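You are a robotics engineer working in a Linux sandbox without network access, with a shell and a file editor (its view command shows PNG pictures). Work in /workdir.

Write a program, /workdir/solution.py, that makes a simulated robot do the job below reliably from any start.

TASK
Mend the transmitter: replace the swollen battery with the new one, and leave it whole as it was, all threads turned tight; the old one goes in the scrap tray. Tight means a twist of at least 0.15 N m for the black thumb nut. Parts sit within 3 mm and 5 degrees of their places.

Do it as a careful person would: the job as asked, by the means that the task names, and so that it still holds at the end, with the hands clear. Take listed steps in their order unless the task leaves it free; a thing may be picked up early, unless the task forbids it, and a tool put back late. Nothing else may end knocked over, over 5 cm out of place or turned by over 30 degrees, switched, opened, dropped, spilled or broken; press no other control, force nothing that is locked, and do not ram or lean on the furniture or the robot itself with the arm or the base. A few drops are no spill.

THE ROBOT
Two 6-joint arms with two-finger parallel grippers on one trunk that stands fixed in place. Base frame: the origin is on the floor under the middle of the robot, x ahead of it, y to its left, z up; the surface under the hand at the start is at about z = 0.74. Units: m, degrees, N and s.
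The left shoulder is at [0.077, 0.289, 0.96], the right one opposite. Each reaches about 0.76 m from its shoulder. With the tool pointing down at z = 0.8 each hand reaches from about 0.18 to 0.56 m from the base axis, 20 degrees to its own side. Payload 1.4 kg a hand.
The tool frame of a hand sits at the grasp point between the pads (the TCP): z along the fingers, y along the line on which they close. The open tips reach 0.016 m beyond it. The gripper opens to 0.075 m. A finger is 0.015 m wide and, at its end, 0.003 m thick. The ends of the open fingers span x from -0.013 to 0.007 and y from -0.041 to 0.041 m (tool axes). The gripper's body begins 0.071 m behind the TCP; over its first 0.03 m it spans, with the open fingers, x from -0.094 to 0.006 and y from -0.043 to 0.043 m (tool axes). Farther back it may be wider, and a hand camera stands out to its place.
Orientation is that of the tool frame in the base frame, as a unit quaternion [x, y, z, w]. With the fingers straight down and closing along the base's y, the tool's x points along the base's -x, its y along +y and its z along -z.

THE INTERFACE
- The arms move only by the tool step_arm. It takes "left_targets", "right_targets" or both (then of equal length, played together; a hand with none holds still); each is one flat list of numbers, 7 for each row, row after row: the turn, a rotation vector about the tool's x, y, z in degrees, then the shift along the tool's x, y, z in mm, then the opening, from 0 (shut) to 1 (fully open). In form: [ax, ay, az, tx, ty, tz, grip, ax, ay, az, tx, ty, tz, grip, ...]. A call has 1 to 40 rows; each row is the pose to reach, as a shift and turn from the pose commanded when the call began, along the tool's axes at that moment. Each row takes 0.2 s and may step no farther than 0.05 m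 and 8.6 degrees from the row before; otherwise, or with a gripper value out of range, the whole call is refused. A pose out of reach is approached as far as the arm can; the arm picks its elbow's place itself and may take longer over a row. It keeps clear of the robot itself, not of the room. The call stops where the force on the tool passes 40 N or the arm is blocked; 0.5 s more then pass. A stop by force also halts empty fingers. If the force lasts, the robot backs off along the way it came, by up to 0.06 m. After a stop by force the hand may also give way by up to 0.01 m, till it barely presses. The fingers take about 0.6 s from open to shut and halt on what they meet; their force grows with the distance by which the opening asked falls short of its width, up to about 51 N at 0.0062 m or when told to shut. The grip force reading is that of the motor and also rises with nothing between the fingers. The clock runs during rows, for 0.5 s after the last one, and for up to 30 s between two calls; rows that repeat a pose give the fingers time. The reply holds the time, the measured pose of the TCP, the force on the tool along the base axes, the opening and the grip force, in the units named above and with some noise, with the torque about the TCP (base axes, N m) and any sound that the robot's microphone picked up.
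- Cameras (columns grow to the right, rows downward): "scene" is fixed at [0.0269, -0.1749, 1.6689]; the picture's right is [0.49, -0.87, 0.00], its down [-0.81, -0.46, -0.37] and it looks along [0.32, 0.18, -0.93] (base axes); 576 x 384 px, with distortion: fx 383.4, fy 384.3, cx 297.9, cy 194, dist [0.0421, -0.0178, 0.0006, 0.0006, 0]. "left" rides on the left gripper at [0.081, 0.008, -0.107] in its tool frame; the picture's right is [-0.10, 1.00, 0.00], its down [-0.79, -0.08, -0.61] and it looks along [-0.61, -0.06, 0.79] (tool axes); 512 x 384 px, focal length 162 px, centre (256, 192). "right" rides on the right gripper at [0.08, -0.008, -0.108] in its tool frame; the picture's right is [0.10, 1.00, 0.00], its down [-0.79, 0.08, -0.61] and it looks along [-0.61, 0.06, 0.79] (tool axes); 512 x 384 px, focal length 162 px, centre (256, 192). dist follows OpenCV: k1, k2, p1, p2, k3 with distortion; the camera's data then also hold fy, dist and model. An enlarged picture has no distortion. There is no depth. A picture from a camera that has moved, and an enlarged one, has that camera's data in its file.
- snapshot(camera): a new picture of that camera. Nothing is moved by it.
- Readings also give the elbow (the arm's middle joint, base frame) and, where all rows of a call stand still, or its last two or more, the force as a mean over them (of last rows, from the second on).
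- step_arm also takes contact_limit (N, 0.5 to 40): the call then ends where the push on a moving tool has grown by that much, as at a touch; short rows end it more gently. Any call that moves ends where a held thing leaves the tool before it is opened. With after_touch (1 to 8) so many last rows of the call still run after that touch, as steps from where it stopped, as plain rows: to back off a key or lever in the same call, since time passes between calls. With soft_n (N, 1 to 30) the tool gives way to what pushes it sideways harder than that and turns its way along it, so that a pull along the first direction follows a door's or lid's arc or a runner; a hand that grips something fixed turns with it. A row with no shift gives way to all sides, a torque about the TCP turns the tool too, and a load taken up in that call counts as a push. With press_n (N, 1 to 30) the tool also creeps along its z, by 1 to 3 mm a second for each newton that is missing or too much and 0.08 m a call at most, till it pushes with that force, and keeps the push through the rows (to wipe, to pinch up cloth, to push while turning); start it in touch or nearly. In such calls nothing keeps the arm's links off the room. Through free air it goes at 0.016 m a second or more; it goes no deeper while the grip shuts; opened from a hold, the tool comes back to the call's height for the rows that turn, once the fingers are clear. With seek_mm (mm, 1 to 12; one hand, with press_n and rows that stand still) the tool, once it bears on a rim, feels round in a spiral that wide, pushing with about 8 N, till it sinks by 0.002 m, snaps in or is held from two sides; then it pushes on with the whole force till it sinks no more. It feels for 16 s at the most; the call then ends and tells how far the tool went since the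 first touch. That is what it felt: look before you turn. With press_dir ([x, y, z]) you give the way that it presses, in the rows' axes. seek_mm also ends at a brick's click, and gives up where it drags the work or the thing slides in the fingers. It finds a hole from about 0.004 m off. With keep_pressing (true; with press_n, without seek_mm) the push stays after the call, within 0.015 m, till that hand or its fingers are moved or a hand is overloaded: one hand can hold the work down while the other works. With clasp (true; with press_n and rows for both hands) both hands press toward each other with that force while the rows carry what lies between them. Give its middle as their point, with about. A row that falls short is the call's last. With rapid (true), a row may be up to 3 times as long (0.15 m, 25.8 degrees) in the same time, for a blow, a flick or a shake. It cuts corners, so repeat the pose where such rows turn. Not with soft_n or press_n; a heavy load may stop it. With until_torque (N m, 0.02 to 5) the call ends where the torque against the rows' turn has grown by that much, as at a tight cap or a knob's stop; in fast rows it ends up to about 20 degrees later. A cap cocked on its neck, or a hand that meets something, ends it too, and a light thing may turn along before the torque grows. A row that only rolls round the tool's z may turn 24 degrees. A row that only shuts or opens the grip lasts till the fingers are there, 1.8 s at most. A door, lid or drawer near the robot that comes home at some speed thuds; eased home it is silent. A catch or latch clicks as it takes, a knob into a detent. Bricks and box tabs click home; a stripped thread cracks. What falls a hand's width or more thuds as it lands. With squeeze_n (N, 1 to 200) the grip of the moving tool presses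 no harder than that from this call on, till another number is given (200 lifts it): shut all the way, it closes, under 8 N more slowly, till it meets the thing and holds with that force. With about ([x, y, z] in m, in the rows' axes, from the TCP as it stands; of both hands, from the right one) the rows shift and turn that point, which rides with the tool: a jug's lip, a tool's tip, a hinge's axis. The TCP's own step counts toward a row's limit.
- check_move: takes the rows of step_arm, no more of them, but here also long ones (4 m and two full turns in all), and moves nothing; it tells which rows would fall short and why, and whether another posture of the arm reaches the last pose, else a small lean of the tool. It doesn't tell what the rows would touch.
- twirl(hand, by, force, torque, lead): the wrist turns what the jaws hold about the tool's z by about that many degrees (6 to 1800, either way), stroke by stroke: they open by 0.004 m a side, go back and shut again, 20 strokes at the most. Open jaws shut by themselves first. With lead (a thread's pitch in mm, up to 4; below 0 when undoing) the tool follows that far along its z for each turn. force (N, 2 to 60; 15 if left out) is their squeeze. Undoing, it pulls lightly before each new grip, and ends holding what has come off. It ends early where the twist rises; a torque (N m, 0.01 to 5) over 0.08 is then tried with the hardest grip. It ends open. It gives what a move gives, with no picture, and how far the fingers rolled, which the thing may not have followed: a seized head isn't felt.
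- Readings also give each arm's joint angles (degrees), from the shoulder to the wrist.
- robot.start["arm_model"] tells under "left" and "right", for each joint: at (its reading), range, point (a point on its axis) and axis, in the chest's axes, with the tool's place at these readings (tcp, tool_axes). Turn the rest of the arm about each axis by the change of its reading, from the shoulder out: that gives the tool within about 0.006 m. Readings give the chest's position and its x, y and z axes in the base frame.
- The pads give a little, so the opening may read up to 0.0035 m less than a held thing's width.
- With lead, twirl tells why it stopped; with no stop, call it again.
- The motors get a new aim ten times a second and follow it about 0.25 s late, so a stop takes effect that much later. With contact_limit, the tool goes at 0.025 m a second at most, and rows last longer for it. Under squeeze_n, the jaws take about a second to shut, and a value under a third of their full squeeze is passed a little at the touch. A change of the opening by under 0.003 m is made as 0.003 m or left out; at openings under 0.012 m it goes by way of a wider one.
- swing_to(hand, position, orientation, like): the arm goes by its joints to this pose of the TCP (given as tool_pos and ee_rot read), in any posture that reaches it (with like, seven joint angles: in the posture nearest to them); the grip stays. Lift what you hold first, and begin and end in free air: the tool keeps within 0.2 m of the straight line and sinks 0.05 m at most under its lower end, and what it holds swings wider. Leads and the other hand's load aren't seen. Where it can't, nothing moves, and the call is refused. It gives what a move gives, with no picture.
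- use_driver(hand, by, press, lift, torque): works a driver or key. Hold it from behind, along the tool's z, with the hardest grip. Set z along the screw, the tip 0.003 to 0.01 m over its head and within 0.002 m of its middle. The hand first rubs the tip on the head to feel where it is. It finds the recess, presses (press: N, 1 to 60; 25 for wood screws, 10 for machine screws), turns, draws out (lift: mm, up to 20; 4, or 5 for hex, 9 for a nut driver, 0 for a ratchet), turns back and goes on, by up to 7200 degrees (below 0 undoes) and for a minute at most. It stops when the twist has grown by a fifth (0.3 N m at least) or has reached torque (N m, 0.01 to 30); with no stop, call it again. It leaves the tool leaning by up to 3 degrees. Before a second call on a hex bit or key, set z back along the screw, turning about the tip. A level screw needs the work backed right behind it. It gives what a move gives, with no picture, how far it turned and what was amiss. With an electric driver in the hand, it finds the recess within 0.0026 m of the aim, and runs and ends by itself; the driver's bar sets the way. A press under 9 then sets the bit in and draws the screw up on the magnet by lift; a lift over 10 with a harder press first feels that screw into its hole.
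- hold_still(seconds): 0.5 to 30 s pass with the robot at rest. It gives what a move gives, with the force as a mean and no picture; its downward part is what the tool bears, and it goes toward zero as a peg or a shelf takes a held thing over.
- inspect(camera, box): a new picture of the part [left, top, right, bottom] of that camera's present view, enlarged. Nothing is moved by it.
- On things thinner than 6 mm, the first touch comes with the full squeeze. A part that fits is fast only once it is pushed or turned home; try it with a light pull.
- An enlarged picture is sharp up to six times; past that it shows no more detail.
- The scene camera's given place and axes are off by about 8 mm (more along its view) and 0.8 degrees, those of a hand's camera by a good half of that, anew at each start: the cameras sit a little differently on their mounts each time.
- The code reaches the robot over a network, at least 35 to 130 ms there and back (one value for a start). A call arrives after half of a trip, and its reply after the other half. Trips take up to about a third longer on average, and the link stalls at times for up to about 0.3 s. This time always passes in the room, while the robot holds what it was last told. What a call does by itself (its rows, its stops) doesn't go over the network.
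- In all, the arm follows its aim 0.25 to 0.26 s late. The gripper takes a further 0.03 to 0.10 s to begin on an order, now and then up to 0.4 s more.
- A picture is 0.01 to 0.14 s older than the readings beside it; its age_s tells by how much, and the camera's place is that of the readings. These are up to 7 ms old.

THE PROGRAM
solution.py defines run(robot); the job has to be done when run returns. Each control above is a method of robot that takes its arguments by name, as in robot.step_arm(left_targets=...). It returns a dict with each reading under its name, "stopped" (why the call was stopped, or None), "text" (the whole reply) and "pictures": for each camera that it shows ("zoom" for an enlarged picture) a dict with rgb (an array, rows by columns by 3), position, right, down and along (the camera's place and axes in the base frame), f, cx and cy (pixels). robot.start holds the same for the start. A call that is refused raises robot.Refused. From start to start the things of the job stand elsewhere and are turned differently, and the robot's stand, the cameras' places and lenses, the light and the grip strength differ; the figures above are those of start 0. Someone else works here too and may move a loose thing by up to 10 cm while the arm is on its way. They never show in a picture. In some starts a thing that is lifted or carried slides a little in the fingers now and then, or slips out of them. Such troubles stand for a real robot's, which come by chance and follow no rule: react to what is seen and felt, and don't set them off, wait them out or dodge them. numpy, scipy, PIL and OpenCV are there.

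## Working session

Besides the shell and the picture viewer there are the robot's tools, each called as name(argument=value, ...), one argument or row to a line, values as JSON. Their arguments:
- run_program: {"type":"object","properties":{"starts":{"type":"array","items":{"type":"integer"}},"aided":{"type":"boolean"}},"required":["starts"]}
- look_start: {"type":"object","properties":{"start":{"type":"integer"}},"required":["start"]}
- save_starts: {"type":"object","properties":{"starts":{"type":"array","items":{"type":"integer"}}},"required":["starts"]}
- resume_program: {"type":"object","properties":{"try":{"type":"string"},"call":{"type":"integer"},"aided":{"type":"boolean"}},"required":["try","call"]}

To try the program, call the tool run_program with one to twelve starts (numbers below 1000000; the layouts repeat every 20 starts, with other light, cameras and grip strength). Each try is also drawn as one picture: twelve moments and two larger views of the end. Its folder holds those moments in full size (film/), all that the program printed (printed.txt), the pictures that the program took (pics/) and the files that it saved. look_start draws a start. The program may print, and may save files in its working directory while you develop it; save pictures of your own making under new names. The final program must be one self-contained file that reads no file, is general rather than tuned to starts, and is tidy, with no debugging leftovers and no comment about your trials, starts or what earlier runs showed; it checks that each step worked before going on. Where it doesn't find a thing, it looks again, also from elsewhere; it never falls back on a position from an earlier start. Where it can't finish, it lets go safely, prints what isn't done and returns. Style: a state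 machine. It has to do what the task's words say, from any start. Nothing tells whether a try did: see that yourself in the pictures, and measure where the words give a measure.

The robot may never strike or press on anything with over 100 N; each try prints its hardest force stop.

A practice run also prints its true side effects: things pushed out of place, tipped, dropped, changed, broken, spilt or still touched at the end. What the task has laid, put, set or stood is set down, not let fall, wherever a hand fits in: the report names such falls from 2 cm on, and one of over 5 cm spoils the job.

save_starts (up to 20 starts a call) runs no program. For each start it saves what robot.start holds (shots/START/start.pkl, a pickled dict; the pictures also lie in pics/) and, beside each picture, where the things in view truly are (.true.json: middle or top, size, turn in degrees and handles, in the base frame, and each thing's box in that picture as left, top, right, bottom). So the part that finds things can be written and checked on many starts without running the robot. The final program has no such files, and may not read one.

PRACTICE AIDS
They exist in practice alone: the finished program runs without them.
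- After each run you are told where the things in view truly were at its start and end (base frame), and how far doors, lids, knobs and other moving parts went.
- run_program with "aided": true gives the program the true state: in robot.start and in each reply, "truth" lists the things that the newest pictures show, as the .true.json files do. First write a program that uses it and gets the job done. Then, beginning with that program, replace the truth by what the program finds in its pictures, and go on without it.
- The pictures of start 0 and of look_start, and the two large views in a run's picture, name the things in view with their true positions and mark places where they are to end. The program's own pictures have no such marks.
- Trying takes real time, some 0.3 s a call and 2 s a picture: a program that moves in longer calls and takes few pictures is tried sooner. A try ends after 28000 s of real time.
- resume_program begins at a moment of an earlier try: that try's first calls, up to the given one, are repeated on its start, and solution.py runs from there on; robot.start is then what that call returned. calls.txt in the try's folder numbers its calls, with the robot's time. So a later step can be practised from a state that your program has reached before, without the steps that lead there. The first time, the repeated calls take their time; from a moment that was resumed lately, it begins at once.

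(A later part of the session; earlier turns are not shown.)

```bash
cd /workdir && cat build.sh && wc -l src/*.py && cat src/geo.py src/arm.py
```

```text
#!/bin/bash
# build.sh [final | ck_file] [extra.py]: src/*.py -> solution.py (with dev hooks unless final)
cd /workdir
cat src/geo.py src/see.py src/arm.py src/things.py src/job.py | grep -v -E '^from (geo|see|arm|things|job) import' > /tmp/all.py
if [ "$1" == final ]; then
  grep -v -E '^\s*trace(_[a-z]+)?\(' /tmp/all.py | python3 -c "import re,sys; sys.stdout.write(re.sub(r'\n{4,}','\n\n\n',sys.stdin.read()))" > solution.py
else
  cat /tmp/all.py src/dbg.py > solution.py
  for f in "$@"; do
    case $f in
      *.pkl) python3 - "$f" >> solution.py <<'P'
import sys,base64,os,zlib
f=sys.argv[1]; n=int(os.path.basename(f).split('_')[1])
print('RESUME=(%d,%r)'%(n,base64.b64encode(zlib.compress(open(f,'rb').read())).decode()))
print('try',os.path.basename(os.path.dirname(f)),'call',n,file=sys.stderr)
P
      ;;
      *) cat $f >> solution.py;;
    esac
  done
fi
python3 -c "import ast;ast.parse(open('/workdir/solution.py').read())"
  337 src/arm.py
   97 src/dbg.py
  111 src/geo.py
  733 src/job.py
  201 src/see.py
  233 src/things.py
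 1712 total
"""Swap the battery of the transmitter.

Lengths are in mm, angles in degrees, poses are 4x4 matrices in the base frame. The frame of a
thing has its origin in the middle of its underside; on the transmitter, y points to the antennas.
The hand cameras measure every thing by fitting its edges. The job is the state machine in Job.
"""
import itertools

import cv2
import numpy as np
from scipy.spatial import ConvexHull
from scipy.spatial.transform import Rotation

TABLE = 740.0


class Trouble(Exception):
    """A step did not work."""


# ---------------------------------------------------------------- geometry

def pose(R=None, p=(0, 0, 0)):
    T = np.eye(4)
    if R is not None:
        T[:3, :3] = R
    T[:3, 3] = p
    return T


def inv(T):
    return pose(T[:3, :3].T, -T[:3, :3].T @ T[:3, 3])


def turn(vector):
    return cv2.Rodrigues(np.radians(np.asarray(vector, float)))[0]


def turn_of(T):
    return Rotation.from_matrix(T[:3, :3]).as_rotvec(degrees=True)


def flat(x, y, z, yaw=0.0):
    """A level pose, or a stack of them where the arguments are arrays."""
    x, y, z, yaw = np.broadcast_arrays(x, y, z, np.radians(yaw))
    T = np.zeros(x.shape + (4, 4)) + np.eye(4)
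    T[..., 0, 0] = T[..., 1, 1] = np.cos(yaw)
    T[..., 1, 0], T[..., 0, 1] = np.sin(yaw), -np.sin(yaw)
    T[..., :3, 3] = np.stack([x, y, z], -1)
    return T


def raised(T, height):
    return flat(0, 0, height) @ T


def yaw_of(T):
    return np.degrees(np.arctan2(T[1, 0], T[0, 0]))


def tilt_of(T):
    return np.degrees(np.arccos(np.clip(T[2, 2], -1, 1)))


def gap(A, B):
    """The distance of two poses along the table."""
    return np.linalg.norm(A[..., :2, 3] - B[..., :2, 3], axis=-1)


def apply(T, points):
    return np.asarray(points, float) @ np.swapaxes(T[..., :3, :3], -1, -2) + (T[:3, 3] if T.ndim == 2 else T[..., None, :3, 3])


def line(start, goal, step):
    """Poses from start to goal, at most step apart."""
    v, d = turn_of(goal @ inv(start)), goal[:3, 3] - start[:3, 3]
    n = int(np.ceil(max(1, np.linalg.norm(v) / 6.5, np.linalg.norm(d) / step)))
    return np.array([pose(turn(v * k) @ start[:3, :3], start[:3, 3] + d * k) for k in np.arange(1, n + 1) / n])


def box(x, y, w, h, r=0.0, n=3):
    """The outline of a rectangle whose corners are rounded with radius r."""
    corners = []
    for k, (sx, sy) in enumerate([(1, 1), (-1, 1), (-1, -1), (1, -1)]):
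        a = np.radians(90 * k + np.linspace(0, 90, n + 1 if r else 1))
        corners += list(np.c_[x + sx * (w / 2 - r) + r * np.cos(a), y + sy * (h / 2 - r) + r * np.sin(a)])
    return np.array(corners)


def disc(x, y, r, n=24):
    a = np.arange(n) * 2 * np.pi / n
    return np.c_[x + r * np.cos(a), y + r * np.sin(a)]


def at_height(outline, *heights):
    return np.vstack([np.c_[outline, np.full(len(outline), z)] for z in heights])


def solid(points):
    """The bounding planes of a convex body."""
    return np.unique(ConvexHull(points).equations.round(4), axis=0)


def hidden(planes, eye, points):
    """Whether the solid lies between the eye and each point."""
    start, slope = points @ planes[:, :3].T + planes[:, 3] + 0.15, (eye - points) @ planes[:, :3].T
    t = -start / np.where(slope == 0, 1e-9, slope)
    return np.where(slope < 0, t, 0.0).max(1).clip(0) < np.where(slope >= 0, t, 1.0).min(1).clip(None, 1)


DOWN = pose(turn([0, 180, 0]))
from see import *


# ---------------------------------------------------------------- an arm

OPEN, TIPS = 75.0, 16.0
HAND = np.array([44.0, 0.0, 166.3])    # from the wrist's centre to the TCP, in the tool's axes
MOUNT = (160, 865)                     # the front and the top of the plate that carries the arms
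WRIST, UPPER_ARM, FOREARM, SHOULDER = 74.0, 264.0, 252.24, 20.0
LOWEST = np.array([-140, -88, 0, -88, -88, -118])
HIGHEST = np.array([140, 118, 161, 88, 88, 118])
STIFFNESS = np.array([80, 80, 80, 10, 10, 10])    # N m per radian
FRICTION = np.array([0.22, 0.65, 0.48, 0.36, 0.3, 0.38])    # how far an aim must lead a joint to move it
SUBSETS = np.array(list(itertools.product((False, True), repeat=6)))


def finger_shape(width):
    shape = Shape()
    for side in (-1, 1):
        corners = np.array([[-26.4, 0.2, -12], [-6.7, 0.2, 16], [6.5, 0.2, 16], [6.5, 2.75, 16], [6.5, 7.65, -11.5], [6.5, 17.4, -35]])
        corners[:, 1] = side * (width / 2 + corners[:, 1])
        shape.edge(corners[::-side], -LIGHT, 1.5, closed=False)
    return shape


def hand_solids(width):
    solids = [solid(at_height(box(-44, 0, 104, 130), -200, -66))]
    for side in (-1, 1):
        for levels in (((17, -7.5, 3.6), (-11.5, -28, 8.5)), ((-11.5, -28, 8.5), (-70, -85, 34))):
            solids.append(solid([(x, side * (width / 2 + y), z) for z, back, thick in levels for x in (back, 7.3) for y in (-0.6, thick)]))
    return solids


def hand_points(width):
    """The points of fingers, body and camera that would touch something first."""
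    half = [(0, width / 2 + 3, 16), (6.5, width / 2 + 8, -12), (-27, width / 2 + 8, -12), (-55, width / 2 + 15, -42),
            (6.5, width / 2 + 18, -38), (6, 45, -68), (-94, 45, -71), (-100, 45, -150), (50, 15, -115), (80, 22, -90), (102, 22, -110)]
    return np.array([(x, side * y, z) for x, y, z in half for side in (-1, 1)])


class Arm:
    """One arm with its camera.

    Its joints are the base's turn, shoulder, elbow, and the wrist's pitch, swing and roll. `read` is
    the tool's pose by the motors, `tool` the same corrected by what the camera saw. The aims sent to
    the motors lead each joint by its friction, which is learnt on the way."""

    def __init__(self, robot, side, top):
        self.robot, self.side, self.top = robot, side, top
        points = np.array(robot.start['arm_model'][side]['point']) + robot.start['chest position']
        self.base = 1000 * np.append(points[0, :2], points[1, 2])
        self.lean, self.lift = np.eye(3), 0.0
        self.band = np.array([-FRICTION, FRICTION])
        self.grip, self.load, self.held, self.heard = OPEN, None, None, ''
        self.note(robot.start)
        self.aim = self.q
        self.mount, self.mount_quality = inv(self.read) @ View(robot.start['pictures'][side]).told, 0.5

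    def note(self, reply):
        self.reply = reply
        self.heard += ''.join(line for line in reply['text'].splitlines() if line.startswith('heard'))
        self.read = pose(Rotation.from_quat(reply[self.side + '_ee_rot']).as_matrix(), 1000 * np.array(reply[self.side + '_tool_pos']))
        self.q = self.inverse(self.read, exact=False)
        self.width = 1000 * reply[self.side + '_grip_width']

    # Kinematics.

    def forward(self, q):
        base, shoulder, elbow, pitch, swing, roll = q
        angles = np.array([shoulder, shoulder + elbow, shoulder + elbow + pitch - 166.24])
        lengths, a = np.array([UPPER_ARM, FOREARM, -WRIST]), np.radians(angles)
        wrist = pose(turn([0, angles[2], 0]) @ turn([swing, 0, 0]) @ turn([0, 0, roll]), (SHOULDER + lengths @ np.sin(a), 0, lengths @ np.cos(a)))
        return flat(*self.base, base) @ wrist @ DOWN @ pose(None, HAND)

    def inverse(self, T, exact=True):
        """The joints for a pose or a stack of poses; the elbow is negative where it is out of reach."""
        w = T[..., :3, 3] - T[..., :3, :3] @ HAND - self.base
        base = np.arctan2(w[..., 1], w[..., 0])
        R = (flat(0, 0, 0, -np.degrees(base)) @ T @ DOWN)[..., :3, :3]
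        pitch = np.arctan2(R[..., 0, 2], R[..., 2, 2])
        x, z = np.hypot(w[..., 0], w[..., 1]) - SHOULDER + WRIST * np.sin(pitch), w[..., 2] + WRIST * np.cos(pitch)
        cosine = (x ** 2 + z ** 2 - UPPER_ARM ** 2 - FOREARM ** 2) / (2 * UPPER_ARM * FOREARM)
        elbow = np.arccos(cosine.clip(-1, 1)) - exact * (cosine - 1).clip(0)
        shoulder = np.arctan2(x, z) - np.arctan2(FOREARM * np.sin(elbow), UPPER_ARM + FOREARM * np.cos(elbow))
        return np.degrees(np.stack([base, shoulder, elbow, pitch - shoulder - elbow + np.radians(166.24),
                                    -np.arcsin(R[..., 1, 2].clip(-1, 1)), np.arctan2(R[..., 1, 0], R[..., 1, 1])], -1))

    def jacobian(self, q):
        T = self.forward(q)
        moved = [self.forward(q + 0.01 * d) for d in np.eye(6)]
        return 100 * np.array([np.r_[M[:3, 3] - T[:3, 3], turn_of(M @ inv(T))] for M in moved]).T

    def bearing(self, T):
        return np.degrees(np.arctan2(T[..., 1, 3] - self.base[1], T[..., 0, 3] - self.base[0]))

    def leaning(self, T):
        """The turn by which the tool truly differs from its reading at T."""
        R = flat(0, 0, 0, self.bearing(T))[..., :3, :3]
        return R @ self.lean @ np.swapaxes(R, -1, -2)

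    def true(self, read):
        return pose(self.leaning(read) @ read[:3, :3], read[:3, 3] + (0, 0, self.lift))

    @property
    def tool(self):
        return self.true(self.read)

    @property
    def eye(self):
        return self.tool @ self.mount

    def joints_for(self, T):
        read = raised(T, -self.lift)
        read[..., :3, :3] = np.swapaxes(self.leaning(T), -1, -2) @ T[..., :3, :3]
        return self.inverse(read)

    def spare(self, T):
        """How far the joints are from their ends at T; a stretched elbow counts as one."""
        q = self.joints_for(T)
        return np.minimum((q - LOWEST) * (1, 1, 0.3, 1, 1, 1), HIGHEST - q).min(-1)

    def level(self, seen, height):
        """Correct lean and lift from a level thing at that height, seen at this pose by the camera."""
        R = turn([0, 0, self.bearing(self.read)])
        self.lean = R.T @ turn(np.degrees(np.cross((self.eye @ seen)[:3, 2], [0, 0, 1]))) @ R @ self.lean
        self.lift += height - (self.eye @ seen)[2, 3]

    # Motion.

    def send(self, aims, grips=None, **options):
        """Play joint aims, a row for each or more where they lie far apart. False if it was stopped."""
        rows, last, pace = [], self.aim, 3 if options.get('rapid') else 1
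        for q, grip in zip(aims, grips or [self.grip] * len(aims)):
            q = q.clip(LOWEST + (1, 1, 3, 1, 1, 1), HIGHEST - 1)
            D = inv(self.forward(last)) @ self.forward(q)
            n = int(max(np.linalg.norm(turn_of(D)) / 8.2, np.linalg.norm(D[:3, 3]) / 46) / pace) + 1
            rows += [(last + (q - last) * k / n, grip) for k in range(1, n + 1)]
            last = q
        for k in range(0, len(rows), 40):
            origin, numbers, before = inv(self.forward(self.aim)), [], (self.aim, self.grip)
            for self.aim, self.grip in rows[k:k + 40]:
                D = origin @ self.forward(self.aim)
                numbers += [float(x) for x in (*turn_of(D), *D[:3, 3], self.grip / OPEN)]
            try:
                self.note(self.robot.step_arm(**{self.side + '_targets': numbers}, **options))
            except self.robot.Refused as refusal:
                self.aim, self.grip = before
                raise Trouble(f'a move was refused: {refusal}')
            trace_move(self)
            if self.reply['stopped']:
                self.aim = self.q
                return False
            if 'out of reach' in self.reply['text']:
                self.aim = self.q - self.give(self.q, self.reply[self.side + '_ft_force'] + self.reply[self.side + '_wrist_torque'])
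                return False
        return True

    def give(self, q, push):
        """How far the aims must lead the joints for the tool to push with that force and torque."""
        return np.degrees(self.jacobian(q).T @ (np.array(push) * ([0.18 / np.pi] * 3 + [1] * 3)) / STIFFNESS)

    def aims_for(self, route, push=None):
        """Aims that take the joints along the route while the tool pushes with that force and torque."""
        q, lead, aims = self.q, (self.aim - self.q).clip(*self.band), []
        for goal in route:
            lead = np.where(goal - q > 0.015, self.band[1], np.where(goal - q < -0.015, self.band[0], lead))
            q = goal
            aims.append(q + lead + (0 if push is None else self.give(q, push)))
        return aims

    def route(self, poses):
        if self.spare(poses).min() < 0.5:
            raise Trouble(f'the {self.side} arm cannot reach {poses[-1][:3, 3].round()}')
        return list(self.joints_for(poses))

    def play(self, aims, **options):
        whole = self.send(aims, **options)
        if self.has_lost_load():
            raise Trouble(f'the {self.load.name} has left the fingers')
        if not whole:
            raise Trouble(f'the {self.side} arm was stopped: {self.reply["stopped"] or "out of reach"}')

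    def go(self, route, learn=0.0, push=None, **options):
        start, aims = self.q, self.aims_for(route, push)
        self.play(aims + aims[-1:] * (learn > 0), **options)
        last = route[-1] - ([start] + route)[-2]
        for edge, way in zip(self.band, (-1, 1)):
            lead = way * (way * (self.aim - self.q)).clip(-0.5 * FRICTION, 3 * FRICTION)
            edge += learn * (way * last > 0.015) * (lead - edge)
        self.band[1] = np.maximum(self.band[1], self.band[0] + 0.4 * FRICTION)

    def move(self, goal, step=20.0, **options):
        self.go(self.route(line(self.tool, goal, step)), **options)

    def nudge(self, goal, learn=0.9):
        """A fine move. Each joint that moves adds an error, more so when it turns back: use the best few."""
        weights = np.array([1, 1, 0.6, 0.7, 0.7, 1.1])
        J = self.jacobian(self.q) * weights[:, None]
        wanted = J @ (self.route(goal[None])[0] - self.q)
        lead, options = self.aim - self.q - self.band.mean(0), []
        for subset in SUBSETS:
            d = np.linalg.lstsq(J * subset + 0.0, wanted, rcond=1e-4)[0] * subset
            scatter = np.linalg.norm(J, axis=0) * FRICTION * np.where(d * lead > 0, 0.06, 0.2) * subset
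            options.append((np.sum((J @ d - wanted) ** 2) + np.sum(scatter ** 2) + 0.3 * np.sum(d.clip(-1, 1) ** 2), d))
        d = min(options, key=lambda option: option[0])[1]
        if d.any():
            self.go([self.q + d / 2, self.q + d], learn)
        return d.any()

    def creep(self, change):
        """Take up the slack of the joints that are to change, and move their aims on. The others stay as they are."""
        way = np.sign(change)
        lead = np.maximum(way * (self.aim - self.q), way * self.band.mean(0) + 0.3 * (self.band[1] - self.band[0]))
        self.play([np.where(way == 0, self.aim, self.q + way * lead + change)])

    def dip(self, depth):
        """Go down by the shoulder alone, which cannot stray from its arc, till the tool is that deep or is borne."""
        goal, step = self.read[2, 3] - depth, -1.8 / self.jacobian(self.q)[2, 1]
        for _ in range(int(depth) + 4):
            if self.read[2, 3] > goal and (self.aim - self.q)[1] < self.band[1, 1] + 0.6:
                self.creep(np.array([0, step, 0, 0, 0, 0]))

    def settle(self, goal, within=0.8):
        for _ in range(4):
            if np.linalg.norm((goal[:3, 3] - self.tool[:3, 3]) * (1, 1, 0.7)) < within and np.linalg.norm(turn_of(goal @ inv(self.tool))) < 1.2 * within:
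                return
            if not self.nudge(goal):
                return

    def post(self, bearing, radius=300, height=280):
        """A pose high above the table; the bearing counts away from the other arm."""
        return flat(*self.base[:2], TABLE, bearing * np.sign(self.base[1])) @ flat(radius, 0, height) @ pose(turn([0, -10, 0])) @ DOWN

    def travel(self, goal, height):
        """Go to the goal by way of that height, in an arc round the arm's base that keeps a load level."""
        step, ends = 28 if self.load else 42, (self.tool, goal)
        a, b = (np.array([np.linalg.norm(T[:2, 3] - self.base[:2]), self.bearing(T), T[2, 3], self.joints_for(T)[[0, 5]].sum()]) for T in ends)
        slants = [flat(0, 0, 0, -yaw) @ pose(T[:3, :3]) for T, yaw in zip(ends, (a[3], b[3]))]
        change = turn_of(slants[1] @ inv(slants[0]))
        n = int(max(np.linalg.norm((goal - self.tool)[:3, 3]) / step, np.hypot(b[3] - a[3], np.linalg.norm(change)) / 7)) + 2
        arc = []
        for k in np.linspace(0, 1, n + 1):
            k -= np.sin(2 * np.pi * k) / 12
            radius, bearing, z, yaw = a + (b - a) * k
            arc.append(flat(*self.base[:2], max(z, height), bearing) @ flat(radius, 0, 0, yaw - bearing) @ pose(turn(k * change)) @ slants[0])
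        arc = self.drawn_in(np.array(arc))
        self.go(self.route(np.concatenate([line(self.tool, arc[0], step), arc[1:], line(arc[-1], goal, step / 2)])), learn=0.3)
        lead = self.aim - self.q
        if (np.abs(lead) > 4 * FRICTION).any():    # in free air this means that the robot's aim is not the one noted here
            trace('RESYNC', lead)
            self.aim, self.band = self.q, np.array([-FRICTION, FRICTION])

    def drawn_in(self, path):
        """The path, drawn in towards the arm's base where it is out of reach or meets something tall."""
        points = np.vstack([hand_points(self.grip)] + ([apply(self.held, self.load.corners())] if self.load else []))
        depths = np.arange(0, 250, 3.0)

        def drawn(depth):
            moved = path + 0 * depth[..., None, None]
            moved[..., :3, 3] -= flat(0, 0, 0, self.bearing(path))[:, :3, 0] * depth[..., None]
            return moved

        choices = drawn(depths[:, None] + np.zeros(len(path)))
        needed = depths[((self.joints_for(choices)[..., 2] > 10) & self.top.clear(apply(choices, points))).argmax(0)]
        steps = np.arange(len(path))
        return drawn((needed - 30 * (np.abs(steps - steps[:, None]) - 1).clip(0)).max(1))

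    def touch_down(self, most):
        """Sink in small steps till the tool is borne. False if it meets nothing within that depth."""
        for _ in range(int(most / 3) + 1):
            before, aim = self.read[2, 3], self.aim
            step = self.inverse(raised(self.read, -3)) - self.q
            lead = np.where(step > 0.015, np.maximum(aim - self.q, self.band[1]), np.where(step < -0.015, np.minimum(aim - self.q, self.band[0]), aim - self.q))
            self.play([self.q + lead + step])
            if before - self.read[2, 3] < 0.9:
                return True
        return False

    def press(self, force):
        """Push straight down from where the tool is, and ease off again."""
        self.send(self.aims_for([self.q], (0, 0, -force, 0, 0, 0)) * 2)
        self.send(self.aims_for([self.q]))

    def twist(self):
        """The torque that the roll joint gives beyond its friction."""
        lead = (self.aim - self.q)[5]
        return np.radians(abs(lead - np.clip(lead, *self.band[:, 5]))) * STIFFNESS[5]

    # The fingers.

    def jaws(self, order, width, **options):
        """Give the fingers an order, with the arm at ease, and wait till they have come to that width."""
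        aim = self.q + (self.aim - self.q).clip(*self.band)
        for _ in range(4):
            self.send([aim], [order], **options)
            if abs(self.width - width) < 1.8:
                break

    def open(self, width):
        self.jaws(width, width)

    def shut(self, thing):
        self.heard = ''
        self.jaws(0, thing.width_in_hand, squeeze_n=thing.squeeze)
        if abs(self.width - thing.width_in_hand) > 3:
            raise Trouble(f'the fingers have missed the {thing.name}')

    def has_lost_load(self):
        return self.load is not None and self.width < self.load.width_in_hand - 3.5

    # The camera.

    def picture(self, points=None, margin=10):
        """The whole view, or the part that holds these points enlarged."""
        if points is None:
            return View(self.robot.snapshot(camera=self.side)['pictures'][self.side])
        P = apply(inv(self.eye), points)
        uv = P[:, :2] / np.maximum(P[:, 2:], 20) * 162 + (256, 192)
        low, high = (uv.min(0) - margin).clip(0, (512, 384)), (uv.max(0) + margin).clip(0, (512, 384))
        half = min(256, max((high[0] - low[0]) / 2, (high[1] - low[1]) * 2 / 3, 44)) * np.array([1, 0.75])
        middle = ((low + high) / 2).clip(half, (512, 384) - half)
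        corners = [int(round(x)) for x in (*(middle - half), *(middle + half))]
        return View(self.robot.inspect(camera=self.side, box=corners)['pictures']['zoom'])

    def covers(self, thing=None):
        """What hides a thing from the camera: the hand and its load."""
        back = inv(self.mount)
        return [(hand_solids(self.width), back)] + ([(self.load.cover, back @ self.held)] if self.load not in (None, thing) else [])

    def calibrate(self):
        """Find where the camera truly sits from the outline of the fingers."""
        shape = finger_shape(self.width)
        view = self.picture(apply(self.tool, shape.points), 16)
        T, quality = fit(view, shape, inv(self.mount), (), (15, 15, 15, 0.6, 0.6, 0.6), (40, 30, 20, 14, 10, 7, 5, 3, 3))
        trace('calibrate', self.side, quality)
        if quality > self.mount_quality:
            self.mount, self.mount_quality = inv(T), quality
```

```bash
cd /workdir; cat show.sh states.sh; ls x t runs
```

```text
#!/bin/bash
# show.sh run_dir from to [width]: compact log
awk -v a=$2 -v b=$3 '{ if ($1 ~ /^[0-9]+$/) n=$1; if (n>=a && n<=b) print }' /workdir/runs/$1/printed.txt | sed -E 's/ +/ /g; s/ lead \[.*//; s/ lean \[.*//; s/\[ /[/g' | cut -c1-${4:-130}
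#!/bin/bash
# states.sh run_prefix: errands and troubles
for d in /workdir/runs/$1*; do echo "--- $(basename $d)"; grep -E "== (approach|slide|report|finish)|^[A-Za-z_ ]+: |Error|##" $d/printed.txt | grep -v -E "heard: (pop|snap)'\]|twist|torque" | sed -E 's/ cpu=[0-9]+//; s/== approach //; s/ +/ /g; s/(stick|thumb|face|screen|key) //; s/ battery//' | cut -c1-${2:-110} | awk '/^ ?[0-9]+ t=/{printf "%s;", $0; next} {print "\n   " $0}'; echo; done
runs:
002_start0
003_start0
004_start0
004_start8
005_start0
005_start1
005_start2
005_start3
005_start4
005_start5
006_start13
006_start8
007_start8
008_start8
009_start8
010_start8
011_start8
012_start13
012_start28
012_start33
012_start8
013_start8
014_start3
015_start13
015_start18
015_start8
016_start18
017_start18
018_start18
019_start18
020_start18
021_start0
021_start13
021_start18
021_start8
022_start18
023_start0
023_start1
023_start13
023_start14
023_start18
023_start19
023_start6
023_start8

t:
base.py
t1.py
t2.py
t3.py
t4.py
t6.py
t7.py
t8.py
t9.py
x_survey.py

x:
bat1.py
nut1.py
p1.py
stair.py
stop.py
```

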